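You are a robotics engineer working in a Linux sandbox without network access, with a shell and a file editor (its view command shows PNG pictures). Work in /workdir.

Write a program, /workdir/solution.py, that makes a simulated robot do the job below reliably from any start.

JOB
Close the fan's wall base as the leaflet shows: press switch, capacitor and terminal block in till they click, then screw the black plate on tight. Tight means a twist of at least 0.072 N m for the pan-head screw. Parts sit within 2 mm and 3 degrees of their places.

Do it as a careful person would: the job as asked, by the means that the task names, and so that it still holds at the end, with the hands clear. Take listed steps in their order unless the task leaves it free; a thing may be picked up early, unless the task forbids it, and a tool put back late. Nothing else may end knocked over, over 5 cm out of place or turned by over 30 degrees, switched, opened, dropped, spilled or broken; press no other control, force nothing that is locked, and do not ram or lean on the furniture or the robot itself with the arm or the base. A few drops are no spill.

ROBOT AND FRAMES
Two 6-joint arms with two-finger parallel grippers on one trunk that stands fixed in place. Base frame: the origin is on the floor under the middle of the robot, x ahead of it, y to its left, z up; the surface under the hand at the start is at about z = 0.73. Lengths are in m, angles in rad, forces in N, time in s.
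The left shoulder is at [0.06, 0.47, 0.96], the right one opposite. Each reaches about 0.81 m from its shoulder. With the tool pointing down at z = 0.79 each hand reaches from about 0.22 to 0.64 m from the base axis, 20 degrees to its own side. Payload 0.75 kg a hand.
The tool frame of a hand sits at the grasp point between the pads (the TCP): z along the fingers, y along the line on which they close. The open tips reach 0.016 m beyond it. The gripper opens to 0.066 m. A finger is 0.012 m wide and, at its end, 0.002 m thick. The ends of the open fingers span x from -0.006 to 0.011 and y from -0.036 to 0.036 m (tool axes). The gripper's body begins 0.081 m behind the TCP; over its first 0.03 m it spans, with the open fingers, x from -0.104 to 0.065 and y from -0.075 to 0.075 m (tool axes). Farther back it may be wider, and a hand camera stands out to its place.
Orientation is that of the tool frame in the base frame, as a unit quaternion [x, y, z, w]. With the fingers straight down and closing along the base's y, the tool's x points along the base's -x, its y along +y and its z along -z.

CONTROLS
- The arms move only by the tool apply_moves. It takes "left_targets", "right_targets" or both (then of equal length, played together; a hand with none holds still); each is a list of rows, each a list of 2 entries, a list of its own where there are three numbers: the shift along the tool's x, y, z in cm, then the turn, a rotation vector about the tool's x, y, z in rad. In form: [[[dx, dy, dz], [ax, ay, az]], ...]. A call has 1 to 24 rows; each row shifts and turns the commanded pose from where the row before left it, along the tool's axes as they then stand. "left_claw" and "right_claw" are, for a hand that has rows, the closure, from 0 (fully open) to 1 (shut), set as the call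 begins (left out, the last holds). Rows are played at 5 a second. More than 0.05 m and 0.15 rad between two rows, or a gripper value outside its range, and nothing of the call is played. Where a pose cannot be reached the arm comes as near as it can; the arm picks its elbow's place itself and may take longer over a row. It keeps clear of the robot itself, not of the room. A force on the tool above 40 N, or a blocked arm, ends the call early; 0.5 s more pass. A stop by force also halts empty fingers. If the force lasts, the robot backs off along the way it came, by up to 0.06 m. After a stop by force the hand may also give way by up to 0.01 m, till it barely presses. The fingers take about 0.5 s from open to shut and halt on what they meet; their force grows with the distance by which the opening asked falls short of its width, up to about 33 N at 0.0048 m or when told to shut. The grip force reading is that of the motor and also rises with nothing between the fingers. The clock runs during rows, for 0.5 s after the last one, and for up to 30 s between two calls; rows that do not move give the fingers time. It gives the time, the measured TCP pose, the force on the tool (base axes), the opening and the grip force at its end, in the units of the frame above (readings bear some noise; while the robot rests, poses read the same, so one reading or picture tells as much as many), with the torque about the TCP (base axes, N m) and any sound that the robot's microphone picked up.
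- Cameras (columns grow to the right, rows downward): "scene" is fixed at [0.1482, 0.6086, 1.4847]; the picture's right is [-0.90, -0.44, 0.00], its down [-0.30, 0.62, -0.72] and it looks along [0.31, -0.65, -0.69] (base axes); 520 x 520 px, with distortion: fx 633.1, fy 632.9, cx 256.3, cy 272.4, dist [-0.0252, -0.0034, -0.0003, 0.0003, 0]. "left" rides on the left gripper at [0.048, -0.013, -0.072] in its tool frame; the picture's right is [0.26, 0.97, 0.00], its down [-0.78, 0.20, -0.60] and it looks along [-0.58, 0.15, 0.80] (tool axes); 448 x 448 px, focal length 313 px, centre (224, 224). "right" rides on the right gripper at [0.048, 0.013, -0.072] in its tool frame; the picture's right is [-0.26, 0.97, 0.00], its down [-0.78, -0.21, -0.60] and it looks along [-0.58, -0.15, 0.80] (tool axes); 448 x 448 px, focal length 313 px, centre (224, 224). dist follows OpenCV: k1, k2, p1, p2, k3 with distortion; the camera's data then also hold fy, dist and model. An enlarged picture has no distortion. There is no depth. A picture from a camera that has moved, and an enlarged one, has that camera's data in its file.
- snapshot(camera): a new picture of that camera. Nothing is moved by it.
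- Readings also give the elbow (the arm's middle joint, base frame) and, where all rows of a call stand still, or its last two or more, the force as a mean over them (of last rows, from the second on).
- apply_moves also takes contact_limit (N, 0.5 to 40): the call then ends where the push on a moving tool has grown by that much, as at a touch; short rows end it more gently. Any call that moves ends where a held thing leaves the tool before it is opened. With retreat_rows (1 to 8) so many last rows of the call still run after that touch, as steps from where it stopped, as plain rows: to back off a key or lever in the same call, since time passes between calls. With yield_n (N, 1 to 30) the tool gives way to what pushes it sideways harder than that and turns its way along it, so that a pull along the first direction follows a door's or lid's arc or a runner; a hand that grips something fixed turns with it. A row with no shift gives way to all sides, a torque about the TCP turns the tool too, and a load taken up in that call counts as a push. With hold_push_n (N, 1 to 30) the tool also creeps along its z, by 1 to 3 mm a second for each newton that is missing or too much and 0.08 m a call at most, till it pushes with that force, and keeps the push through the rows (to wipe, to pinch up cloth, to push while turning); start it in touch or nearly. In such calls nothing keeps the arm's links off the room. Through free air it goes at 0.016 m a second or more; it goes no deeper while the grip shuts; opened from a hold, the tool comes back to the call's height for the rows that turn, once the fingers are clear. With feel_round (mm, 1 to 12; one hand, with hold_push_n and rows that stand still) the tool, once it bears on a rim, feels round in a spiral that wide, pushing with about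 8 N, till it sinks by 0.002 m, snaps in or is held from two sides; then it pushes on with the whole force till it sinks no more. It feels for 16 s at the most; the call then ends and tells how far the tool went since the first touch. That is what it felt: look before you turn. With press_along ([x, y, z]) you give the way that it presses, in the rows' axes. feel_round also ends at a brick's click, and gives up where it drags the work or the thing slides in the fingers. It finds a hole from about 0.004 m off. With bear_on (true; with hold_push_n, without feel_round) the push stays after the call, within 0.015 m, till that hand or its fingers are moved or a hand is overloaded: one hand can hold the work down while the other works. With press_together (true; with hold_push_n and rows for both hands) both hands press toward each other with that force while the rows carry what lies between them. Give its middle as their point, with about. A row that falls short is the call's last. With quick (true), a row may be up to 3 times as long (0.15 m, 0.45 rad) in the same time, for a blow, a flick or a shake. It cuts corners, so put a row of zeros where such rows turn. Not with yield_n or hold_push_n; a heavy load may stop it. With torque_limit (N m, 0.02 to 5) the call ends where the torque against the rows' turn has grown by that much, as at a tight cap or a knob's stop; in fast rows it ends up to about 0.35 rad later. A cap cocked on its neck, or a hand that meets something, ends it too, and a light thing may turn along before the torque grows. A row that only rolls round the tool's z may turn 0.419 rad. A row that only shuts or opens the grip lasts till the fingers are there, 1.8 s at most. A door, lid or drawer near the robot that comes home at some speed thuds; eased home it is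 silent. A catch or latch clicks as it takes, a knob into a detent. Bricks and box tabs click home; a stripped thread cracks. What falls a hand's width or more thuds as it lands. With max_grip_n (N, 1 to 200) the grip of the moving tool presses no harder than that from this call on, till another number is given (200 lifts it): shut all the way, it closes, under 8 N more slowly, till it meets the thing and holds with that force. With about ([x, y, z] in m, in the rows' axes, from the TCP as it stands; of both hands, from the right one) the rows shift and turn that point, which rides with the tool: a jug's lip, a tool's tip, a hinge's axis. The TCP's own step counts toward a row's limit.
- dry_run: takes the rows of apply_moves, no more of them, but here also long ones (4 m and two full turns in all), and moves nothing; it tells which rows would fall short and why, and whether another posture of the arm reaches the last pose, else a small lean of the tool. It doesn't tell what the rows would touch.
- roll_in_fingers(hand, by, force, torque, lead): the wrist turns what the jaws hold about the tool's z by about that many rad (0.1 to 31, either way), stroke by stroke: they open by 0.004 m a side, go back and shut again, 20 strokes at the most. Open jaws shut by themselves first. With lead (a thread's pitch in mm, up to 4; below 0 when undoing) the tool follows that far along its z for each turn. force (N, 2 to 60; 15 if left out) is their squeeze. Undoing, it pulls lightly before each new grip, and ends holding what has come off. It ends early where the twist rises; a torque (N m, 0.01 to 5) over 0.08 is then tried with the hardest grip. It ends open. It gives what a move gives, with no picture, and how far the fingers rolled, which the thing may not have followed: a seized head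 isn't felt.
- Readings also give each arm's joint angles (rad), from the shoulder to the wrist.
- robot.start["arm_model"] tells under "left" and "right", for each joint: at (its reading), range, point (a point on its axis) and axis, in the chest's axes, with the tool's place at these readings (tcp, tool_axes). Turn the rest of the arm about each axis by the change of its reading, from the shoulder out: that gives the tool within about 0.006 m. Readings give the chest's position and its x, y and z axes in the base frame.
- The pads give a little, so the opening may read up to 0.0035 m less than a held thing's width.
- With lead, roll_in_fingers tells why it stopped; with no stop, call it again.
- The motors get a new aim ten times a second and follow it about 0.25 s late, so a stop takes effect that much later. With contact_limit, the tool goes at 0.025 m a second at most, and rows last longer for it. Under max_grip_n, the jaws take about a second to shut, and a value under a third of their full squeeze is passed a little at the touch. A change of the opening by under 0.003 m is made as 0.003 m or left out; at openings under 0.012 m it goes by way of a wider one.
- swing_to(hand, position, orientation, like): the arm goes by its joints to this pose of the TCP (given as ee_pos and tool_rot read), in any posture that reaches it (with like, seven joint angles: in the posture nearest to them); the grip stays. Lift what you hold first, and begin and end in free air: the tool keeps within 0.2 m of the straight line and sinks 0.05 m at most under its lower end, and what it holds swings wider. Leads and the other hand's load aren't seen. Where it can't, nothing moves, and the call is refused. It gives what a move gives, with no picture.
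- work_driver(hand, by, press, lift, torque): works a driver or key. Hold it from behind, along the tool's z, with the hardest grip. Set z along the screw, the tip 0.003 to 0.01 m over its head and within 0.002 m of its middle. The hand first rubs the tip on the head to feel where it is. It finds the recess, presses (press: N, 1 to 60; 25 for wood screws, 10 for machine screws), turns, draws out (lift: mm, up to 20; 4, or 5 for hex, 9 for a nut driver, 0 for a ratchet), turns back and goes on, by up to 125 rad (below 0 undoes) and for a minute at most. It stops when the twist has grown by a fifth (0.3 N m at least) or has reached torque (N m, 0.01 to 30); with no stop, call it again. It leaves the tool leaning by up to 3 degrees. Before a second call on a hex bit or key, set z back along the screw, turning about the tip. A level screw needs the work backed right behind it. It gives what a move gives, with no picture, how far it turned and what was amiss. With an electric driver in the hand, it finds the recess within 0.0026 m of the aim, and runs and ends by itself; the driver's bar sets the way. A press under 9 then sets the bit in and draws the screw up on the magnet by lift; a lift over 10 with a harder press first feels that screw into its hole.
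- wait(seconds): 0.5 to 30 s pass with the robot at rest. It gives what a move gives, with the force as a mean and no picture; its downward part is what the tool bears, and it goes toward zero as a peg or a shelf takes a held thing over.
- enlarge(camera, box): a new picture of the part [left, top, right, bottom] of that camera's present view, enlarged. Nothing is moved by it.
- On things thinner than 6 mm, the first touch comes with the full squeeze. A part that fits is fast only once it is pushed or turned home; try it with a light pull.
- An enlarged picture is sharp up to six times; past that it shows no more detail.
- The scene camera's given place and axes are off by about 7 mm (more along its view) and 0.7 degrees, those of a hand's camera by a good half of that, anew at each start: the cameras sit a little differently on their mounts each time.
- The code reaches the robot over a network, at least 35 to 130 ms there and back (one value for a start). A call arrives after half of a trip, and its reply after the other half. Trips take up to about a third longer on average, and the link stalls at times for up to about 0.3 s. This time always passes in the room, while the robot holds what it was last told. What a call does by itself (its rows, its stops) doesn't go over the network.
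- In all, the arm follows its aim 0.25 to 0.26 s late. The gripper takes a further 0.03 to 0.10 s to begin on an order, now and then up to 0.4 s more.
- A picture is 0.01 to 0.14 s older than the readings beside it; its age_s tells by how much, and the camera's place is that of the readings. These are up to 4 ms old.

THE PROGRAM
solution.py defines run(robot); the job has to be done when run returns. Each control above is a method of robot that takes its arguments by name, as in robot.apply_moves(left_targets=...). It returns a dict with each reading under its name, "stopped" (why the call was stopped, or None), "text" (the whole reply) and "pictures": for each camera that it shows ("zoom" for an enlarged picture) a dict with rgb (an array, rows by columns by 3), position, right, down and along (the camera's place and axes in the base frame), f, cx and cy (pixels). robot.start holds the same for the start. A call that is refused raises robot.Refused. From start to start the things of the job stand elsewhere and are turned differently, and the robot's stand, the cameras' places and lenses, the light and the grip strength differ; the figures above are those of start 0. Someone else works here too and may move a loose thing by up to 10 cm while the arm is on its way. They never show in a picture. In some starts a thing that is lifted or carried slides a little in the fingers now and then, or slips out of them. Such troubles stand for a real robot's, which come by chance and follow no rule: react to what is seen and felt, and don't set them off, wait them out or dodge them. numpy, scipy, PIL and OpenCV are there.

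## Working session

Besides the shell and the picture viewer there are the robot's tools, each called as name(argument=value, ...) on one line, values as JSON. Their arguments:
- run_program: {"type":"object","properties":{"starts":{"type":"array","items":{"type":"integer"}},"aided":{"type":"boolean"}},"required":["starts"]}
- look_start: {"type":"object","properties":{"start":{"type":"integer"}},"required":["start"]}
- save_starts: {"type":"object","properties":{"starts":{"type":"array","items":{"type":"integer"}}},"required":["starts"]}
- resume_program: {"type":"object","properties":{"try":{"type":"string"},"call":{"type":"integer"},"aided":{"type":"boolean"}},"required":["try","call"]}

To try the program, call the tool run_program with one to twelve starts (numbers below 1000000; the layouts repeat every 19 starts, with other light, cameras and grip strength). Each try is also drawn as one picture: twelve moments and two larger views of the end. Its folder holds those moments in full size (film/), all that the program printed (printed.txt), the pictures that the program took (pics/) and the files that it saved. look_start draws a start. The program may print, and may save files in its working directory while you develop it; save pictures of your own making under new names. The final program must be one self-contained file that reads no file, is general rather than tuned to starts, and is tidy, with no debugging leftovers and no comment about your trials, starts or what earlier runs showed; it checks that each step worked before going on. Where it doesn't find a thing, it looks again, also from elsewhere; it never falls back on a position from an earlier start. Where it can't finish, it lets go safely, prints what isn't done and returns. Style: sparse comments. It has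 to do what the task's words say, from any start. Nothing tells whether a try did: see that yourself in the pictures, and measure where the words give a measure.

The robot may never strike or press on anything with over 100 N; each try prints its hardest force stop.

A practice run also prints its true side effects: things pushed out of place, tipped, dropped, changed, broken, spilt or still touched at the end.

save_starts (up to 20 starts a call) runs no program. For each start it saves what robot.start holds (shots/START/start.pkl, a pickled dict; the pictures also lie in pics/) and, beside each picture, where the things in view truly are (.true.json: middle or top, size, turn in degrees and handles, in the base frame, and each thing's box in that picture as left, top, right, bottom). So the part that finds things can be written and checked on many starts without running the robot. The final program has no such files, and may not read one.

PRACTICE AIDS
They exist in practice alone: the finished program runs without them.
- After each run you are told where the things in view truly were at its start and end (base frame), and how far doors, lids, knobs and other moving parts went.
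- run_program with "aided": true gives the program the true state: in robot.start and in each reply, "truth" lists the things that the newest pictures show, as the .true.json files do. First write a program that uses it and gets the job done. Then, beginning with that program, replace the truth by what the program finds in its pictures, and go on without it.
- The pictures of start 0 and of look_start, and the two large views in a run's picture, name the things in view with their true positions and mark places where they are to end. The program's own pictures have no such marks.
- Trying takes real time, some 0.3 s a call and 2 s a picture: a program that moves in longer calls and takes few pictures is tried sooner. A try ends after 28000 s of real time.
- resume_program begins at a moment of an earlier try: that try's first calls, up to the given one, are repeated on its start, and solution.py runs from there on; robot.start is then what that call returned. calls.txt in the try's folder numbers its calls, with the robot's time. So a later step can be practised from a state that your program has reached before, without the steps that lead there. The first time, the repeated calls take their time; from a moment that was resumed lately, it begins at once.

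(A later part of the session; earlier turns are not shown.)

```bash
cd /workdir; grep -a -A14 "matmul" runs/054_start9/out.txt | head -40; cat lib/c_vision.py
```

```text
TROUBLE fastening screw 1 : matmul: Input operand 1 has a mismatch in its core dimension 0, with gufunc signature (n?,k),(k,m?)->(n?,m?) (size 1790 is different from 1791) call 1481 Traceback (most recent call last):
  File "solution.py", line 2317, in attempt
    step()
    ~~~~^^
  File "solution.py", line 2306, in <lambda>
    yield f"fastening screw {i + 1}", lambda: self.fasten(boss), rig.left
                                              ~~~~~~~~~~~^^^^^^
  File "solution.py", line 2277, in fasten
    self.screws.tighten(boss)
    ~~~~~~~~~~~~~~~~~~~^^^^^^
  File "solution.py", line 2063, in tighten
    likeness = 0 if before is None or look is None else before @ look
                                                        ~~~~~~~^~~~~~
ValueError: matmul: Input operand 1 has a mismatch in its core dimension 0, with gufunc signature (n?,k),(k,m?)->(n?,m?) (size 1790 is different from 1791)

register left 0 unsure 4.9 share 0.90 odd 1.1
head [1.52 0.15 3.79] share 1.00
head [1.69 0.37 2.67] share 0.97
settle 1 off 0.2
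floor left 0.896 head over it 4.178 1.618 2.85
settle 2 off 0.7
head [ 0.26 -0.82 -0.04] share 0.87
stroke 5.70 height 4.14 like 0.00 stalls 0 [] [(0.791, 123.0, 0)]
settle 2 off 0.4
   at [-0.33  0.22  4.56]
   grip 7.7 [-0.85  0.57  3.38]
head [-0.01  0.19 -0.85] share 0.88
stroke 5.70 height 3.29 like 0.05 stalls 0 [] [(0.79, 158.0, 0)]
--
TROUBLE fastening screw 1 : matmul: Input operand 1 has a mismatch in its core dimension 0, with gufunc signature (n?,k),(k,m?)->(n?,m?) (size 1792 is different from 1791) call 1552 Traceback (most recent call last):
  File "solution.py", line 2317, in attempt
    step()
    ~~~~^^
  File "solution.py", line 2306, in <lambda>
    yield f"fastening screw {i + 1}", lambda: self.fasten(boss), rig.left
                                              ~~~~~~~~~~~^^^^^^
  File "solution.py", line 2277, in fasten
    self.screws.tighten(boss)
    ~~~~~~~~~~~~~~~~~~~^^^^^^
  File "solution.py", line 2063, in tighten
# Pictures

def sample(image, uv):
    flat = np.asarray(uv, np.float32).reshape(-1, 2)
    grid = np.vstack([flat, np.zeros((512 - len(flat) % 512, 2), np.float32)]).reshape(-1, 512, 2)
    values = cv2.remap(image, grid, None, cv2.INTER_LINEAR, borderMode=cv2.BORDER_REPLICATE)
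    return values.reshape((-1,) + image.shape[2:])[:len(flat)].reshape(uv.shape[:-1] + image.shape[2:])


def blur(image, sigma):
    return cv2.GaussianBlur(image, (0, 0), sigma)


def finger_sections(gap, side):
    """Corners of a finger's cross-sections, from its tip to its root, in the tool's frame."""
    sections = ((15.4, -1.2, 8.6, 0, 2.4), (-25, -16, 16.8, 4, 19.8), (-42, -22, 21, 6, 27), (-50, -25, 27, 6.5, 29),
                (-58, -27, 28, 7, 30), (-81, -24, 22, 8, 32))
    return np.array([box((x0, x1), side * (np.array((y0, y1)) + gap / 2 / MM), (z,)) for z, x0, x1, y0, y1 in sections])


TONES = {
    "light": lambda r, g, b, level: (b / level) ** 1.3,
    "dark": lambda r, g, b, level: -((r + g + b) / 3 / level) ** 1.3,
    "grey": lambda r, g, b, level: np.clip(np.log((b + 12) / (r + 12)), -0.45, -0.05) * 2.5,
    "yellow": lambda r, g, b, level: (r + g - 2.8 * b) / 2 / level,
    "blue": lambda r, g, b, level: (b - r) / level,
    "any": lambda r, g, b, level: np.log(np.dstack([r + 20, b + 20, ((b + 15) / (r + 15)) ** 1.5])) * 0.6,
}


class View:
    """A picture with its camera's pose."""

    def __init__(self, picture, pose, white=1.0):
        self.rgb = picture["rgb"].astype(np.float32) / white
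        self.size = len(self.rgb)
        self.f = picture["f"]
        self.centre = np.array([picture["cx"], picture["cy"]]) - 0.5
        self.pose = pose
        self.hidden = np.zeros(self.rgb.shape[:2], np.uint8)
        self.tones = {}

    def tone(self, name):
        if name not in self.tones:
            self.tones[name] = TONES[name](*cv2.split(blur(self.rgb, 0.8)), blur(self.rgb.mean(2), 9) + 15)
        return self.tones[name]

    def detail(self, points):
        """How sharply the picture changes at some points."""
        if "detail" not in self.tones:
            scale = self.scale(points.mean(0)) * MM
            slope = np.gradient(blur(self.tone("any"), 0.2 * scale), axis=(0, 1))
            self.tones["detail"] = blur(np.minimum(np.sqrt(np.square(slope).sum((0, 3))) * scale, 0.5), 0.7 * scale)
        return sample(self.tones["detail"], self.project(points))

    def local(self, points):
        return (points - self.pose[:3, 3]) @ self.pose[:3, :3]

    def project(self, points):
        v = self.local(points)
        return self.centre + self.f * v[..., :2] / np.maximum(v[..., 2:], 0.004)

    def scale(self, point):
        """Pixels per metre at a point."""
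        return self.f / max(self.local(point)[2], 0.01)

    def rays(self, uv):
        v = (np.asarray(uv) - self.centre) / self.f
        return np.concatenate([v, np.ones(v.shape[:-1] + (1,))], -1) @ self.pose[:3, :3].T

    def on_level(self, uv, z):
        rays = self.rays(uv)
        return self.pose[:3, 3] + rays * (z - self.pose[2, 3]) / np.minimum(rays[..., 2:], -1e-3)

    def mask(self, solids, grow=0):
        mask = np.zeros_like(self.hidden)
        for corners in solids:
            uv = np.clip(self.project(corners), -2e4, 2e4)
            cv2.fillConvexPoly(mask, cv2.convexHull(np.round(uv * 8).astype(np.int32)), 1, shift=3)
        if grow >= 1:
            mask = cv2.dilate(mask, cv2.getStructuringElement(cv2.MORPH_ELLIPSE, (2 * int(grow) + 1,) * 2))
        return mask

    def coloured(self, solids, low, high):
        """The share of the solids' pixels whose ratio of blue to red lies in a range."""
        r, _, b = self.rgb[self.mask(solids) > self.hidden].T + 5
        return ((b > low * r) & (b < high * r)).sum() / (len(r) + 20)

    def hide_fingers(self, tool, gap, margin):
        pieces = [carry(tool, s[i:i + 2].reshape(-1, 3))
                  for s in (finger_sections(gap, -1), finger_sections(gap, 1)) for i in range(4)]
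        self.hidden = self.mask(pieces, 2 + min(margin * self.f / 0.09, 25))

    def shows(self, uv, border=1):
        inside = (uv.min(-1) >= border) & (uv.max(-1) < self.size - 1 - border)
        u = np.clip(uv, 0, self.size - 1).astype(int)
        return inside & (self.hidden[u[..., 1], u[..., 0]] == 0)

    def find_edges(self, points, tangents, tone, reach):
        """Where, across each edge, the tone rises most toward its left; with normals and strengths."""
        uv = self.project(points)
        along = unit(self.project(points + 1e-4 * tangents) - uv)
        normal = np.c_[along[:, 1], -along[:, 0]]
        steps = np.linspace(-reach - 1, reach + 1, int(min(4 * reach, 40)) + 5)
        across = uv[:, None] + normal[:, None] * steps[:, None]
        profile = sum(sample(self.tone(tone), across + k * along[:, None]) for k in (-1.2, 0, 1.2)) / 3
        spacing = steps[1] - steps[0]
        rise, steps = (profile[:, 2:] - profile[:, :-2]) / (2 * spacing), steps[1:-1]
        rise = norm(rise) if rise.ndim == 3 else rise
        peaks = (rise[:, 1:-1] >= rise[:, 2:]) & (rise[:, 1:-1] >= rise[:, :-2])
        k = np.argmax(peaks * rise[:, 1:-1] * np.exp(-0.5 * (steps[1:-1] / reach) ** 2), 1) + 1
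        i = np.arange(len(k))
        a, b, c = rise[i, k - 1], rise[i, k], rise[i, k + 1]
        offset = steps[k] + spacing * np.clip(0.5 * (a - c) / np.minimum(a - 2 * b + c, -1e-9), -1, 1)
        found = uv + normal * offset[:, None]
        return found, normal, b * peaks[i, k - 1] * self.shows(found)


def fit(edges, views, T, spread, reaches, guess=None, floor=0.025):
    """Fit a model's pose to the edges in some views.

    edges(view, T) lists (tone, points and tangents in the model's frame); spread is the covariance of T, as a twist
    in that frame; reaches are the search widths in m. Gives the pose, its information and the share of edges met.
    """
    first, prior = T, np.linalg.inv(spread)
    T = T if guess is None else guess
    information, share = np.zeros((6, 6)), 0.0
    for reach in reaches:
        matches, total = [], 0
        for view in views:
            for tone, E in edges(view, T):
                E = E[view.shows(view.project(carry(T, E[:, :3])), 3)]
                if len(E):
                    points = carry(T, E[:, :3])
                    pixels = max(1.5, reach * view.scale(points.mean(0)))
                    found, normal, strength = view.find_edges(points, E[:, 3:] @ T[:3, :3].T, tone, pixels)
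                    ok = strength > floor
                    matches.append((view, E[ok, :3], found[ok], normal[ok], pixels))
                    total += len(E)
        if total < 8:
            return T, np.zeros((6, 6)), 0.0
        for _ in range(3):
            information, gradient, met = np.zeros((6, 6)), np.zeros(6), 0
            for view, P, found, normal, pixels in matches:
                v = view.local(carry(T, P))
                miss = ((view.centre + view.f * v[:, :2] / v[:, 2:] - found) * normal).sum(1)
                pull = np.c_[normal, -(normal * v[:, :2]).sum(1) / v[:, 2]] * view.f / v[:, 2:]
                pull = pull @ view.pose[:3, :3].T @ T[:3, :3]
                J = np.c_[pull, np.cross(P, pull)]
                weight = 1 / (1 + (3 * miss / pixels) ** 2) ** 1.5 / (0.5 * pixels) ** 2
                information += J.T @ (J * weight[:, None])
                gradient += J.T @ (miss * weight)
                met += (abs(miss) < 0.6 * pixels).sum()
            T = T @ from_twist(-np.linalg.solve(information + prior, gradient + prior @ twist(inv(first) @ T)))
        share = met / total
    return T, information, share


def spread_of(shift, turn):
    return np.diag(np.r_[np.ones(3) * shift, np.ones(3) * turn] ** 2)


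def spread_along(T, axes, sigmas):
    """The spread of a pose, given along the axes of another frame."""
    R = block_diag(*[T[:3, :3].T @ axes[:3, :3]] * 2)
    return R @ np.diag(sigmas) ** 2 @ R.T


def finger_edges(gap):
    edges = []
    for side in (-1, 1):
        corners = np.array([(16.8, 19.7, -25), (8.8, 2.9, 14.2), (7.6, -0.1, 15.35), (-0.2, -0.1, 15.4),
                            (-1.85, 0.1, 13.6), (-23.2, 6.13, -45)])
        corners = (corners + Y * gap / 2 / MM) * (1, side, 1)
        E = np.vstack([line(corners[0], corners[1], 24), line(corners[2], corners[3], 12), line(corners[4], corners[5], 36)])
        edges.append(E if side > 0 else reverse(E))
    return np.vstack(edges)


def match_fingers(view, edges):
    """The shift of the tool under which its fingers' outline lies best on a view's edges."""
    tone = blur(view.tone("dark"), 1.5)
    steps = np.arange(-9, 9.1, 0.9) * MM
    shifts = np.array(list(itertools.product(steps, repeat=3)))
    uv = view.project(edges[::2, :3] + shifts[:, None])
    along = unit(view.project(edges[::2, :3] + 1e-4 * edges[::2, 3:]) - view.project(edges[::2, :3]))
    normal = 2 * np.c_[along[:, 1], -along[:, 0]]
    rise = np.clip(sample(tone, uv + normal) - sample(tone, uv - normal), -0.3, 0.3)
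    return frame(shifts[np.argmax((rise * view.shows(uv)).sum(1))])


def silhouette(view, T, solids, spacing=5):
    """Each convex solid's share of the outline of their union, as edges in the model's frame."""
    hulls = []
    for corners in solids:
        uv = view.project(carry(T, corners))
        order = cv2.convexHull(uv.astype(np.float32), clockwise=True, returnPoints=False)[:, 0]
        hulls.append((corners[order], uv[order]))
    edges = []
    for i, (corners, uv) in enumerate(hulls):
        run = np.r_[0, np.cumsum(norm(np.roll(uv, -1, 0) - uv))]
        at = np.arange(spacing / 2, min(run[-1], 4000), spacing)
        k = np.searchsorted(run, at) - 1
        side = (np.roll(corners, -1, 0) - corners)[k]
        points = corners[k] + side * ((at - run[k]) / (run[k + 1] - run[k]))[:, None]
        seen, keep = view.project(carry(T, points)), np.ones(len(at), bool)
        for _, other in hulls[:i] + hulls[i + 1:]:
            along = unit(np.roll(other, -1, 0) - other)
            keep &= ((seen[:, None] - other) * np.c_[along[:, 1], -along[:, 0]]).sum(-1).min(1) < -1
        edges.append(np.c_[points, unit(side)][keep])
    return edges


def overhead(view, centre, half, pitch):
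    """Pixels of a view under a level square grid: rows run along y, columns along x."""
    steps = np.arange(-half, half + pitch / 2, pitch)
    points = np.stack(np.broadcast_arrays(steps[None], steps[:, None], 0.0), -1) + centre
    return points, view.project(points)


def match_level(view, solids, tone, poses, top, window, pitch=2 * MM):
    """Slide each pose level through a window; gives the one whose outline lies best on edges, and its score."""
    best, half, n = (0.0, poses[0]), window + 0.17, int(window / pitch)
    for z in {round(T[2, 3], 4) for T in poses}:
        centre = np.r_[poses[0][:2, 3], z + top]
        points, uv = overhead(view, centre, half, pitch)
        image = blur(sample(view.tone(tone), uv), 1.2)
        seen = cv2.erode(view.shows(uv).astype(np.uint8), np.ones((5, 5)))
        slope = np.stack(np.gradient(image)[::-1], -1) * seen[..., None]
        slope /= norm(slope)[..., None] + 0.04
        for T in (T for T in poses if round(T[2, 3], 4) == z):
            E = np.vstack(silhouette(view, T, solids, 8 * MM * view.scale(centre)))
            a, b = (view.on_level(view.project(carry(T, E[:, :3] + k * E[:, 3:])), centre[2]) for k in (0, MM))
            cells = np.clip(np.round((a - points[0, 0])[:, :2] / pitch), n, len(image) - n - 1).astype(int)
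            inward = unit(np.cross(Z, b - a))[:, :2].astype(np.float32)
            score = sum(slope[v - n:v + n + 1, u - n:u + n + 1] @ w for (u, v), w in zip(cells, inward)) / len(E)
            v, u = np.unravel_index(score.argmax(), score.shape)
            if score.max() > best[0]:
                best = score.max(), moved(T, np.array([u - n, v - n, 0]) * pitch)
    return best[1], best[0]


def edge_maps(view, tone, centre, pitch, half):
    """How plainly the tone rises in each of 16 directions, on a grid of pixels round a point."""
    step = pitch * view.scale(centre)
    uv = view.project(centre) + step * np.dstack(np.meshgrid(*[np.arange(-half, half + 1)] * 2))
    image = np.atleast_3d(sample(blur(view.tone(tone), 0.6 * step), uv))
    slope = np.stack(np.gradient(image, axis=(0, 1))[::-1], -1)
    size, seen = np.sqrt((slope ** 2).sum((2, 3))), cv2.erode(view.shows(uv).astype(np.uint8), np.ones((3, 3)))
    maps = []
    for a in np.arange(16) * np.pi / 8:
        rise = slope @ heading(a)[:2]
        rise = norm(rise) if image.shape[2] > 1 else np.maximum(rise[..., 0], 0)
        plain = np.where(seen, (rise / (size + 1e-6)) ** 6 * size / (size + 0.05), 0.3)
        maps.append(blur(plain.astype(np.float32), 0.7))
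    return maps


def match(views, edges, poses, size, window, pitch):
    """Shift each pose through a window; gives the scores and the poses that lie best on the views' edges, best first."""
    centre, n = poses[0][:3, 3], int(norm(np.array(window)) / pitch) + 1
    half = n + int(size / pitch)
    shifts = np.stack(np.meshgrid(*[np.arange(-w, w + 1e-6, 1.5 * pitch) for w in window]), -1).reshape(-1, 3)
    totals = np.zeros((len(poses), len(shifts)), np.float32)
    for view in views:
        maps, origin, step = {}, view.project(centre), pitch * view.scale(centre)
        column, row = np.clip(np.round((view.project(centre + shifts) - origin) / step) + n, 0, 2 * n).astype(int).T
        for T, total in zip(poses, totals):
            score, count = np.zeros((2 * n + 1,) * 2, np.float32), 0
            for tone, E in edges(view, T):
                if tone not in maps:
                    maps[tone] = edge_maps(view, tone, centre, pitch, half)
                a, b = (view.project(carry(T, E[:, :3] + k * E[:, 3:])) for k in (0, 1e-4))
                ways = np.round(np.arctan2(a[:, 0] - b[:, 0], b[:, 1] - a[:, 1]) * 8 / np.pi).astype(int)
                for (u, v), way in zip(np.clip(np.round((a - origin) / step) + half, n, 2 * half - n).astype(int), ways):
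                    score += maps[tone][way % 16][v - n:v + n + 1, u - n:u + n + 1]
                count += len(E)
            total += cv2.dilate(score, np.ones((3, 3)))[row, column] / (count + 4) / len(views)
    best = [(total.max(), moved(T, shifts[total.argmax()])) for T, total in zip(poses, totals)]
    return sorted(best, key=lambda item: -item[0])


def peaks(response, floor, apart):
    """Pixels where a response is at its highest, the strongest first."""
    v, u = np.nonzero((response > floor) & (response == cv2.dilate(response, np.ones((int(apart) | 1,) * 2))))
    return np.c_[u, v][np.argsort(-response[v, u])]


def blobs(view, tone, sigma, covered):
    """Pixels where a tone stands out from its surroundings."""
    image, seen = view.tone(tone), (1 - (view.hidden | covered)).astype(np.float32)
    near, far = (blur(image * seen, s) / (blur(seen, s) + 0.01) for s in (sigma, 2.5 * sigma))
    return peaks((near - far) * (blur(seen, sigma) > 0.6), 0.08, 3 * sigma)


def specks(view, sigma, covered):
    """Pixels where something small and grey glitters."""
    down, right = np.gradient(view.tone("any"), axis=(0, 1))
    weight = cv2.erode(1 - (view.hidden | covered), np.ones((5, 5))) / (np.sqrt((down ** 2 + right ** 2).sum(2)) + 0.05)
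    a, b, c = (blur((u * v).sum(2) * weight, sigma) for u, v in ((down, down), (down, right), (right, right)))
    grey = blur(view.tone("grey"), 0.7 * sigma) - blur(view.tone("grey"), 3 * sigma)
    return peaks(((a + c) / 2 - np.hypot((a - c) / 2, b)) * np.clip(0.3 + 4 * grey, 0.05, 1), 0.012, 5 * sigma)
```

```bash
cd /workdir; for s in 3 4 5 6 7 8; do echo "## $s"; ls -la --time-style=full-iso runs/054_start$s/out.txt | cut -c24-80; ls runs/054_start$s/pics | wc -l; tail -3 runs/054_start$s/out.txt | cut -c1-200; tail -2 runs/054_start$s/printed.txt; done; for s in 0 1 2 9; do ls -la --time-style=full-iso runs/054_start$s/s0[1-7].ck runs/054_start$s/film.png| cut -c30-120; done; free -m; nproc
```

```text
## 3
t 5806 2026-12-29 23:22:10.622474754 +0000 runs/054_start
148
notice switch [590.85 345.2  743.85] share 0.45 shown 0.65 likeness 0.17 <nothing>
notice switch [613.3  398.16 761.85] share 0.25 shown 1.00 likeness 0.28 <nothing>
notice switch [315.71 359.27 743.85] share 0.22 shown 1.00 likeness 2.08 <nothing>
## 4
t 5411 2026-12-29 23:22:11.934474809 +0000 runs/054_start
134
notice screw [512.9  410.42 744.35] share 0.88 shown 1.00 likeness 1.49 <screw 6mm tilt 78>
notice screw [447.42 395.04 744.35] share 0.35 shown 1.00 likeness 0.03 <block 18mm tilt 90>
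notice screw [361.44 195.95 744.35] share 0.83 shown 1.00 likeness 1.45 <screw 2mm tilt 78>
bringing the board near: a move was stopped: stopped in row 3 (right hand): the force on the tool passed its limit at 40 N (the readings are from after the stop); the commanded pose is now the measured one
## 5
t 4123 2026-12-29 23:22:11.654474797 +0000 runs/054_start
132
=== STEP 2 finding the parts call 151 time 303.8
register left 1 unsure 3.9 share 0.96 odd 2.1
notice capacitor [460.56 326.1  751.29] share 0.92 shown 1.00 likeness 3.02 <capacitor 7mm tilt 90>
bringing the board near: the plate is nowhere to be seen
## 6
t 6152 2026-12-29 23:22:11.534474792 +0000 runs/054_start
152
notice switch [583.73 404.08 743.85] share 0.43 shown 0.60 likeness 0.23 <nothing>
notice switch [606.38 452.98 761.85] share 0.26 shown 0.90 likeness 0.07 <nothing>
notice switch [439.63 398.17 752.85] share 0.37 shown 1.00 likeness 0.68 <block 15mm tilt 90>
## 7
t 7354 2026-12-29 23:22:10.706474757 +0000 runs/054_start
182
notice switch [603.62 372.94 743.85] share 0.48 shown 0.25 likeness 0.68 <nothing>
notice switch [474.39  76.86 752.85] share 0.48 shown 1.00 likeness 0.00 <nothing>
notice switch [472.96 123.4  752.85] share 0.48 shown 1.00 likeness 0.07 <nothing>
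## 8
t 6278 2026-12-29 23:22:10.478474748 +0000 runs/054_start
158
notice terminal block [616.05 231.17 761.09] share 0.48 shown 1.00 likeness 0.30 <nothing>
notice terminal block [594.86 309.09 761.09] share 0.35 shown 0.62 likeness 2.90 <nothing>
notice terminal block [571.72  89.12 743.09] share 0.67 shown 1.00 likeness 0.00 <block 11mm tilt 90>
786 1970-01-01 00:00:00.000000000 +0000 runs/054_start0/film.png
483 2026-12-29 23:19:31.698212265 +0000 runs/054_start0/s01.ck
799 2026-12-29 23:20:54.351677954 +0000 runs/054_start0/s02.ck
503 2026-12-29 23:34:14.217943262 +0000 runs/054_start0/s03.ck
704 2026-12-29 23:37:20.032135077 +0000 runs/054_start0/s04.ck
695 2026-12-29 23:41:16.821881032 +0000 runs/054_start0/s05.ck
685 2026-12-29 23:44:09.217426159 +0000 runs/054_start0/s06.ck
212 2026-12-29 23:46:40.901136711 +0000 runs/054_start0/s07.ck
743 1970-01-01 00:00:00.000000000 +0000 runs/054_start1/film.png
483 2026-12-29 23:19:15.947219489 +0000 runs/054_start1/s01.ck
799 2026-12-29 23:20:32.299718621 +0000 runs/054_start1/s02.ck
828 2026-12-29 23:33:31.997854634 +0000 runs/054_start1/s03.ck
924 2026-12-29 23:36:26.977872799 +0000 runs/054_start1/s04.ck
906 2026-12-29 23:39:25.117124884 +0000 runs/054_start1/s05.ck
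899 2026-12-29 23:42:03.444203649 +0000 runs/054_start1/s06.ck
438 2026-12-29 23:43:47.084706998 +0000 runs/054_start1/s07.ck
20 1970-01-01 00:00:00.000000000 +0000 runs/054_start2/film.png
83 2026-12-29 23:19:36.808301340 +0000 runs/054_start2/s01.ck
99 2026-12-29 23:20:57.402584416 +0000 runs/054_start2/s02.ck
73 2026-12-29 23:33:43.885679477 +0000 runs/054_start2/s03.ck
93 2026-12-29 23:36:39.671101388 +0000 runs/054_start2/s04.ck
84 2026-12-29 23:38:26.790538066 +0000 runs/054_start2/s05.ck
74 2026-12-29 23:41:10.351140144 +0000 runs/054_start2/s06.ck
86 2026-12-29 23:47:40.474367211 +0000 runs/054_start2/s07.ck
843 1970-01-01 00:00:00.000000000 +0000 runs/054_start9/film.png
483 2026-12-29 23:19:29.806823763 +0000 runs/054_start9/s01.ck
799 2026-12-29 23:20:49.344327672 +0000 runs/054_start9/s02.ck
849 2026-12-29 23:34:00.599116861 +0000 runs/054_start9/s03.ck
918 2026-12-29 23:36:11.293792441 +0000 runs/054_start9/s04.ck
962 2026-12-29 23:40:17.892654782 +0000 runs/054_start9/s05.ck
952 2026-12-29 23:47:37.721232292 +0000 runs/054_start9/s06.ck
491 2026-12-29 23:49:13.571071299 +0000 runs/054_start9/s07.ck
               total        used        free      shared  buff/cache   available
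Mem:            3984         313        3719          13         152        3671
Swap:              0           0           0
2
```

```bash
cd /workdir; awk '/=== STEP 7/{p=1} p' runs/054_start0/out.txt | grep -av "^register\|^blobs\|^head\|^settle\|^notice\|^lens\|^white" | cut -c1-190 | head -120
```

```text
=== STEP 7 fastening screw 1 call 603 time 1016.8
locate screw [295.66 229.73 732.51] [-0.94 -0.28  0.19] share 0.70 likeness 1.50 sure inf <screw 5mm tilt 78>
grounded 0.941 -1.286
plan screw direct -1.00 chosen 0.48 here 1.00 last 1.00 lean 37 [0.48 0.36 0.74 1.36 0.   0.  ]
pregrasp [ 0.8   1.24 -0.17] share 1.00
grip 7.8 of 9.0 [ 0.2  -0.03 -0.47]
hold [0.45 0.24 1.69] [ 0.57 -0.28 -0.32] share 0.93 gap 7.8
hold [0.09 1.32 0.64] [ 0.38 -0.17 -0.67] share 0.96 gap 7.8
bring slack 0.54 ends 0.2 rest 19.6
locate screw [481.2  356.92 741.37] [-0.06 -0.94  0.33] share 0.67 likeness 1.44 sure inf <screw 5mm tilt 78>
grounded 7.467 -1.421
plan screw direct 0.96 chosen 0.96 here 1.00 last 1.00 lean 38 None
pregrasp [-0.54 -1.32  0.05] share 0.92
grip 0.0 of 9.0 [ 0.89 -2.15  1.74]
TROUBLE fastening screw 1 : the fingers did not close on the screw call 655 
plate seat [-1.57 -0.15  1.19 -6.33 13.98 -8.57] share 0.81 heights -0.2 2.3
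locate screw [481.43 361.87 741.89] [ 0.43 -0.87  0.26] share 0.60 likeness 1.53 sure inf <screw 3mm tilt 78>
grounded 3.027 -0.898
plan screw direct 0.96 chosen 0.96 here 1.00 last 1.00 lean 38 None
pregrasp [-1.86 -0.2  -0.63] share 0.77
grip 7.8 of 9.0 [-1.42  0.64 -0.2 ]
hold [ 1.25  1.13 -1.57] [ 0.56 -0.4   2.12] share 0.74 gap 7.8
hold [ 0.53 -0.72 -0.61] [ 0.28  0.02 -0.86] share 0.85 gap 7.8
bring slack 0.32 ends 3.1 rest 27.7
hole left [ 1.62 -0.29 -0.45] [ 0.13 -0.84 -0.53] score 0.45 share 1.00
hole right [1.85 2.85 0.17] [ 0.67  0.55 -0.49] score 0.44 share 0.75
side [-3.82  0.73  8.55] believed [-2.54  1.49  8.56] [ 0.01 -0.03  1.  ] share 0.65
   dip 1.2 [-0.25  0.4  -2.86]
   dip 3.5 [-0.9   0.95 -3.22]
   dip 6.5 [-1.64  2.15 -6.84]
in [ 0.76 -1.28  1.12] [ 1.64 -2.15  0.34] [0.04 0.03 1.  ] share 0.64
hole left [ 0.73  0.08 -0.42] [ 0.1  -0.83 -0.55] score 0.48 share 1.00
hole right [1.24 3.38 0.07] [ 0.66  0.57 -0.48] score 0.48 share 0.75
side [ 0.35 -2.19 10.55] believed [-1.28  0.29 10.23] [-0.02  0.16  0.99] share 0.67
hole left [ 0.82  0.19 -0.4 ] [ 0.1  -0.76 -0.64] score 0.34 share 0.92
hole right [-0.67  2.8   0.31] [ 0.43  0.75 -0.51] score 0.51 share 0.67
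hole right [-1.56  2.44  0.29] [-0.16  0.85 -0.5 ] score 0.54 share 0.58
hole right [-1.45  1.45  0.16] [-0.66  0.55 -0.51] score 0.58 share 0.54
hole right [ 4.03  3.39 -0.02] [ 0.82  0.31 -0.48] score 0.44 share 0.67
TROUBLE fastening screw 1 : a hole in the plate cannot be seen call 763 
plate seat [-1.52 -0.27  1.15 -6.37 11.63 -6.79] share 0.79 heights -0.1 2.2
locate screw [481.19 358.66 747.05] [0.02 0.02 1.  ] share 0.81 likeness 1.06 sure inf <screw 4mm tilt 0>
grounded 55.703 -0.193
plan screw direct 1.00 chosen 1.00 here 1.00 last 1.00 lean 2 None
pregrasp [0.45 0.86 0.36] share 0.78
grip 7.8 of 9.0 [-0.28  0.13 -0.2 ]
hold [-0.62  1.95 -0.2 ] [-0.17 -0.05  0.24] share 1.00 gap 7.8
hold [ 0.35 -0.46  0.01] [ 0.03 -0.22  1.1 ] share 0.95 gap 7.3
bring slack 0.66 ends 6.2 rest 44.3
hole left [1.04 0.87 0.14] [ 0.09 -0.42 -0.9 ] score 0.48 share 0.96
hole right [4.19 1.36 0.12] [ 0.86 -0.01 -0.5 ] score 0.43 share 0.67
hole right [2.28 4.09 0.11] [ 0.65  0.57 -0.49] score 0.48 share 0.67
TROUBLE fastening screw 1 : the right camera cannot be brought to look call 852 
plate seat [-1.71 -0.74  1.47 -3.33 22.37 -6.65] share 0.79 heights -0.2 2.7
plate spot [ 0.41  0.04  0.74  0.02  0.02 -0.05] score 0.69 share 0.91
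plate [408.05  35.73 732.01   2.59   4.14 -51.75] share 0.60
plate pregrasp [ 0.12 -2.25  1.71 -6.39  8.83 -4.68] 0.961
plate hold [ 0.86  0.16 -0.75  2.94 -4.28  4.88] share 1.00 gap 27.2
plate hold [ 0.29  0.4  -0.31  2.09 -2.65  1.57] share 1.00 gap 27.2
plate hover [ 0.38 -0.71 11.63 -3.75  5.21  0.45]
plate low [ 1.2  -0.77  6.94 -3.84 -4.92 -0.75]
plate lean [ 1.21 -0.59  4.67 -0.51 -1.93 -2.72]
plate lean [ 1.03 -1.41  2.32 -3.22 -1.41 -4.39]
plate lean [ 0.99 -1.24  2.21 -2.18  0.98 -4.16]
plate seat [0.07 0.41 0.18 1.26 6.25 1.26] share 0.76 heights -0.2 0.7
locate screw [513.53 273.9  741.98] [-0.97  0.05  0.24] share 0.62 likeness 1.47 sure inf <screw 5mm tilt 76>
grounded 1.594 -3.863
plan screw direct 0.69 chosen 0.69 here 1.00 last 1.00 lean 48 None
pregrasp [-2.07 -0.57 -2.85] share 1.00
grip 0.0 of 9.0 [-0.29  0.68 -0.44]
TROUBLE fastening screw 1 : the fingers did not close on the screw call 977 
plate seat [-1.65 -0.51  1.72 -1.68 29.89 -8.71] share 0.80 heights -0.3 3.5
plate spot [ 0.41  0.04  0.74  0.01  0.05 -0.05] score 0.68 share 0.91
plate [409.09  37.28 733.19  19.38  -6.53 -49.75] share 0.61
plate pregrasp [ -0.12  -3.76   0.63 -23.12   5.16 -16.26] 0.822
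plate hold [ 0.67 -0.2  -0.84  2.18  0.38 14.21] share 1.00 gap 27.2
plate hold [ 0.22  0.42 -0.33  1.76  1.34  3.35] share 1.00 gap 27.2
plate hover [-0.22  0.84 10.68  2.01  4.1  -1.55]
plate low [-0.07  0.33  7.03  3.75  5.39  5.5 ]
plate lean [ 1.67  2.41  4.98 16.96 -6.36  0.62]
plate lean [ 1.15  0.84  4.87  4.51 -3.05  3.51]
plate lean [ 1.24  0.89  4.75  3.85 -3.11  2.33]
plate hold [-0.2   1.66 -0.14 20.5   3.48  2.97] share 1.00 gap 27.2
plate hover [ 1.15 -0.53 11.29  1.98  5.19 -8.98]
plate hover [ 0.75  1.85 12.11  0.88 -1.3   3.9 ]
plate low [-0.75 -0.14  6.05 -3.94 11.12 12.33]
plate lean [ 0.19 -2.25  2.23 -2.81 -1.03  1.28]
plate lean [ 0.42 -2.34  2.17 -5.71 -2.73 -0.82]
plate lean [ 1.15 -1.91  1.78 -3.52 -3.84 -2.29]
plate seat [-0.05 -0.12  0.15  0.31  6.22  0.26] share 0.70 heights -0.2 0.6
locate screw [533.81 261.65 732.69] [ 0.54 -0.82  0.19] share 0.71 likeness 1.35 sure inf <screw 5mm tilt 78>
grounded 1.086 -1.1
plan screw direct -1.00 chosen 0.48 here 1.00 last 1.00 lean 17 [0.56 0.26 0.73 0.   1.98 2.44]
pregrasp [-0.62  0.55 -0.35] share 0.96
grip 7.8 of 9.0 [-0.1   0.08  1.05]
  [1093 apply_moves t=2047] stopped in row 4 (left hand): the held thing left the tool; the commanded pose is now the measured one
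TROUBLE fastening screw 1 : a move was stopped: stopped in row 4 (left hand): the held thing left the tool; the commanded pose is now the measured one call 1094 
plate seat [-1.6  -1.27  1.55 -0.62 27.49 -8.11] share 0.82 heights -0.3 3.3
plate spot [ 0.41  0.04  0.73  0.03  0.05 -0.05] score 0.67 share 0.90
plate [407.72  35.65 732.85  12.29  12.69 -47.96] share 0.59
plate pregrasp [  0.41  -3.19   1.28 -14.06   7.52 -10.71] 0.93
plate hold [  0.98   0.48  -0.8   -0.78 -11.9   10.79] share 1.00 gap 27.4
plate hold [ 0.39  0.5  -0.4   2.2  -5.63  0.36] share 1.00 gap 27.4
plate hover [-4.26 -1.3   8.34 -9.72  9.51 -1.16]
plate low [-0.95  0.09  5.37 -1.63  6.48  0.26]
plate lean [-0.45  1.3   5.    8.51  0.14 -2.72]
plate lean [-0.28  1.4   4.9   8.31 -0.38  1.56]
plate lean [ 0.39  1.27  4.68  4.15 -0.33  5.09]
plate hold [-0.57  1.5  -0.1  18.76  7.04 -0.86] share 1.00 gap 27.2
plate hover [-1.62 -1.23  9.8  -6.3   3.74 -1.56]
plate low [-0.49 -0.08  5.15 -3.92  4.44  0.53]
plate lean [-0.22  0.65  4.67  2.08  0.5  -0.44]
plate lean [0.14 0.73 4.42 0.82 0.7  0.58]
plate lean [ 1.32  1.59  4.29  9.04 -8.68 -0.53]
plate hold [ 0.33  2.13 -0.77 16.92  0.63  5.37] share 0.94 gap 27.2
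plate hover [ 1.67  1.41 11.2   6.58 -6.09 -2.94]
plate low [ 1.44  1.17  7.31  2.86 -7.81 -5.08]
plate lean [ 0.73  1.5   6.77  1.91  2.92 -2.49]
plate lean [ 0.83  1.5   6.48  7.41  1.92 -3.47]
plate lean [ 1.01  1.57  6.3   6.57  1.33 -2.64]
```

```bash
cd /workdir; grep -a "=== DONE\|=== FAILED" runs/054_start[0129]/out.txt | sed 's/cpu \([0-9]*\).*/cpu \1/' | cut -c6-; cat tmp/kv.py; ls -la runs/054_start0/*.pkl
```

```text
054_start0/out.txt:=== DONE 0 calibrating cpu 5
054_start0/out.txt:=== DONE 1 bringing the board near cpu 2
054_start0/out.txt:=== DONE 2 finding the parts cpu 98
054_start0/out.txt:=== DONE 3 pressing in the switch cpu 5
054_start0/out.txt:=== DONE 4 pressing in the capacitor cpu 7
054_start0/out.txt:=== DONE 5 pressing in the terminal block cpu 6
054_start0/out.txt:=== DONE 6 laying the plate on cpu 2
054_start0/out.txt:=== FAILED 7 fastening screw 1 cpu 65
054_start1/out.txt:=== DONE 0 calibrating cpu 5
054_start1/out.txt:=== DONE 1 bringing the board near cpu 2
054_start1/out.txt:=== DONE 2 finding the parts cpu 90
054_start1/out.txt:=== DONE 3 pressing in the switch cpu 5
054_start1/out.txt:=== DONE 4 pressing in the capacitor cpu 7
054_start1/out.txt:=== DONE 5 pressing in the terminal block cpu 5
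054_start1/out.txt:=== DONE 6 laying the plate on cpu 2
054_start1/out.txt:=== FAILED 7 fastening screw 1 cpu 52
054_start2/out.txt:=== DONE 0 calibrating cpu 5
054_start2/out.txt:=== DONE 1 bringing the board near cpu 2
054_start2/out.txt:=== DONE 2 finding the parts cpu 87
054_start2/out.txt:=== DONE 3 pressing in the switch cpu 5
054_start2/out.txt:=== DONE 4 pressing in the capacitor cpu 5
054_start2/out.txt:=== DONE 5 pressing in the terminal block cpu 5
054_start2/out.txt:=== DONE 6 laying the plate on cpu 5
054_start2/out.txt:=== DONE 7 fastening screw 1 cpu 7
054_start2/out.txt:=== DONE 8 fastening screw 2 cpu 10
054_start2/out.txt:=== DONE 9 fastening screw 3 cpu 9
054_start2/out.txt:=== FAILED 10 fastening screw 4 cpu 375
054_start9/out.txt:=== DONE 0 calibrating cpu 5
054_start9/out.txt:=== DONE 1 bringing the board near cpu 2
054_start9/out.txt:=== DONE 2 finding the parts cpu 93
054_start9/out.txt:=== DONE 3 pressing in the switch cpu 3
054_start9/out.txt:=== DONE 4 pressing in the capacitor cpu 8
054_start9/out.txt:=== DONE 5 pressing in the terminal block cpu 11
054_start9/out.txt:=== DONE 6 laying the plate on cpu 2
054_start9/out.txt:=== FAILED 7 fastening screw 1 cpu 61
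"""kv.py run/log.pkl tag,tag [first n] -> out.png of kept views with their points"""
from S import *
ims=[]
for path in sys.argv[1].split(','):
  for d in pickle.load(open('/workdir/runs/'+path,'rb')):
    if d['tag'] in sys.argv[2].split(','):
        p=d['views'][-1]; v=View(p,p['pose']); v.rgb=255*(v.rgb/255)**.7
        pts=d.get('points',())
        if 'kind' in d and 'pose' in d: pts=carry(d['pose'],[k for k in (*PARTS,SCREW) if k.name==d['kind']][0].corners)
        im=overlay(v,pts[::2] if len(pts)>60 else pts,k=float(os.environ.get('K',.8))); cv2.putText(im,'%s %s'%(d['tag'],d.get('call','')),(5,18),0,.6,(255,255,0),2); ims.append(im)
if len(sys.argv)>3: ims=ims[int(sys.argv[3]):][:int(sys.argv[4])]
print(len(ims)); sheet('out.png',ims,int(os.environ.get('C',4)))
-rw-r--r-- 1 agent agent 139031601 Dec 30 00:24 runs/054_start0/log.pkl
-rw-r--r-- 1 agent agent         5 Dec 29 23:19 runs/054_start0/log00.pkl
-rw-r--r-- 1 agent agent   1210023 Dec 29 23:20 runs/054_start0/log01.pkl
-rw-r--r-- 1 agent agent  81942127 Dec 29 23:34 runs/054_start0/log02.pkl
-rw-r--r-- 1 agent agent   7871013 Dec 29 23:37 runs/054_start0/log03.pkl
-rw-r--r-- 1 agent agent  11503123 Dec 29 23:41 runs/054_start0/log04.pkl
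-rw-r--r-- 1 agent agent   7869576 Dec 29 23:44 runs/054_start0/log05.pkl
-rw-r--r-- 1 agent agent   3634407 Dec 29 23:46 runs/054_start0/log06.pkl
```

```bash
cd /workdir/tmp; K=.55 C=7 python kv.py 054_start0/log.pkl hole 0 35; grep -a "^hole" ../runs/054_start0/out.txt | cut -c1-120 | cat -n | head -35
```

```text
27
     1	hole left [ 1.62 -0.29 -0.45] [ 0.13 -0.84 -0.53] score 0.45 share 1.00
     2	hole right [1.85 2.85 0.17] [ 0.67  0.55 -0.49] score 0.44 share 0.75
     3	hole left [ 0.73  0.08 -0.42] [ 0.1  -0.83 -0.55] score 0.48 share 1.00
     4	hole right [1.24 3.38 0.07] [ 0.66  0.57 -0.48] score 0.48 share 0.75
     5	hole left [ 0.82  0.19 -0.4 ] [ 0.1  -0.76 -0.64] score 0.34 share 0.92
     6	hole right [-0.67  2.8   0.31] [ 0.43  0.75 -0.51] score 0.51 share 0.67
     7	hole right [-1.56  2.44  0.29] [-0.16  0.85 -0.5 ] score 0.54 share 0.58
     8	hole right [-1.45  1.45  0.16] [-0.66  0.55 -0.51] score 0.58 share 0.54
     9	hole right [ 4.03  3.39 -0.02] [ 0.82  0.31 -0.48] score 0.44 share 0.67
    10	hole left [1.04 0.87 0.14] [ 0.09 -0.42 -0.9 ] score 0.48 share 0.96
    11	hole right [4.19 1.36 0.12] [ 0.86 -0.01 -0.5 ] score 0.43 share 0.67
    12	hole right [2.28 4.09 0.11] [ 0.65  0.57 -0.49] score 0.48 share 0.67
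    13	hole left [-5.31 -3.61  0.05] [-0.12  0.04 -0.99] score 0.33 share 0.39
    14	hole right [3.36 1.25 0.2 ] [ 0.82  0.29 -0.49] score 0.46 share 0.54
    15	hole right [0.59 2.66 0.21] [ 0.47  0.82 -0.32] score 0.57 share 0.46
    16	hole right [-1.2   1.99  0.21] [-0.15  0.86 -0.49] score 0.55 share 0.54
    17	hole right [0.41 0.82 0.25] [ 0.11  0.63 -0.77] score 0.26 share 0.88
    18	hole left [-0.5 -5.   0. ] [-0.14 -0.3  -0.94] score 0.26 share 0.00
    19	hole right [2.75 1.93 0.12] [ 0.67  0.55 -0.5 ] score 0.41 share 0.62
    20	hole right [0.96 1.22 0.31] [ 0.13  0.76 -0.64] score 0.27 share 0.67
    21	hole right [-0.19  0.4   0.02] [-0.43  0.75 -0.49] score 0.46 share 0.62
    22	hole right [2.67 0.76 0.22] [ 0.77 -0.   -0.63] score 0.24 share 0.62
    23	hole left [-5.39  2.88  0.14] [-0.1   0.18 -0.98] score 0.31 share 0.00
    24	hole right [-0.53  1.91  0.18] [ 0.47  0.82 -0.33] score 0.54 share 0.46
    25	hole right [-1.91  1.16  0.28] [-0.17  0.92 -0.35] score 0.55 share 0.42
    26	hole right [-1.03 -0.27  0.23] [-0.13  0.76 -0.64] score 0.39 share 0.62
    27	hole right [1.51 1.58 0.27] [ 0.67  0.56 -0.49] score 0.43 share 0.62
```

View /workdir/tmp/out.png

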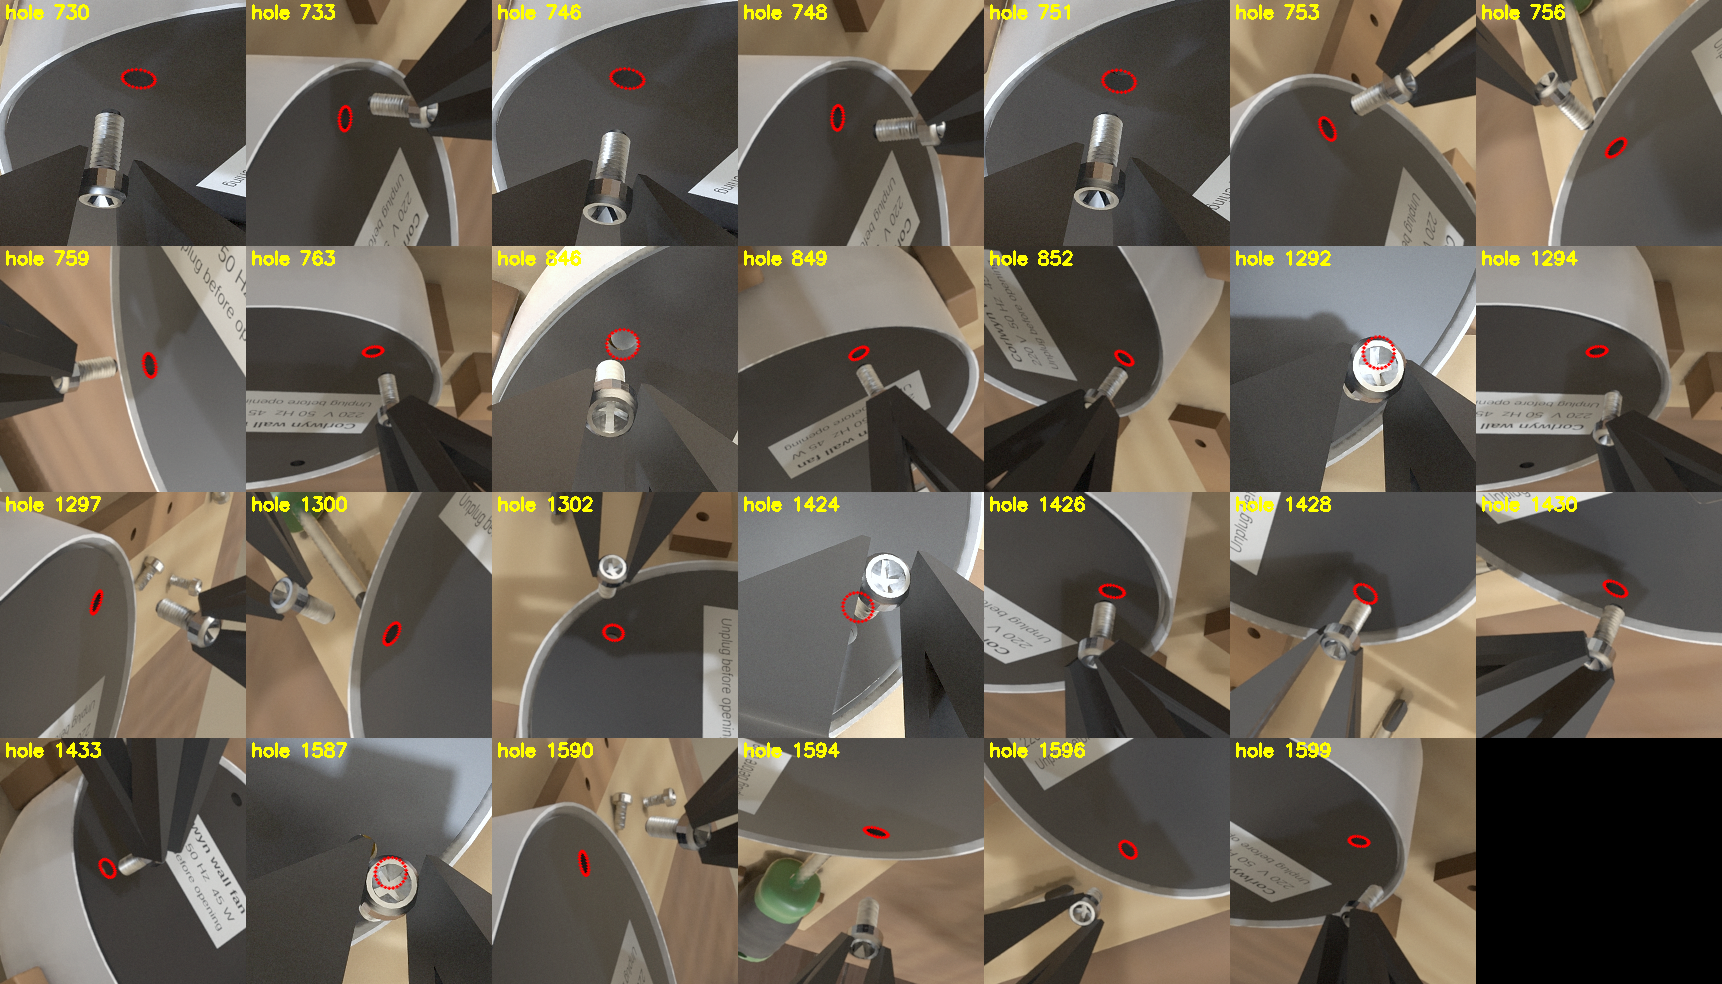

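```bash
cd /workdir; grep -l "feel_round" runs/*/solution.py | tr '\n' ' '
```

```text
(no output)
```

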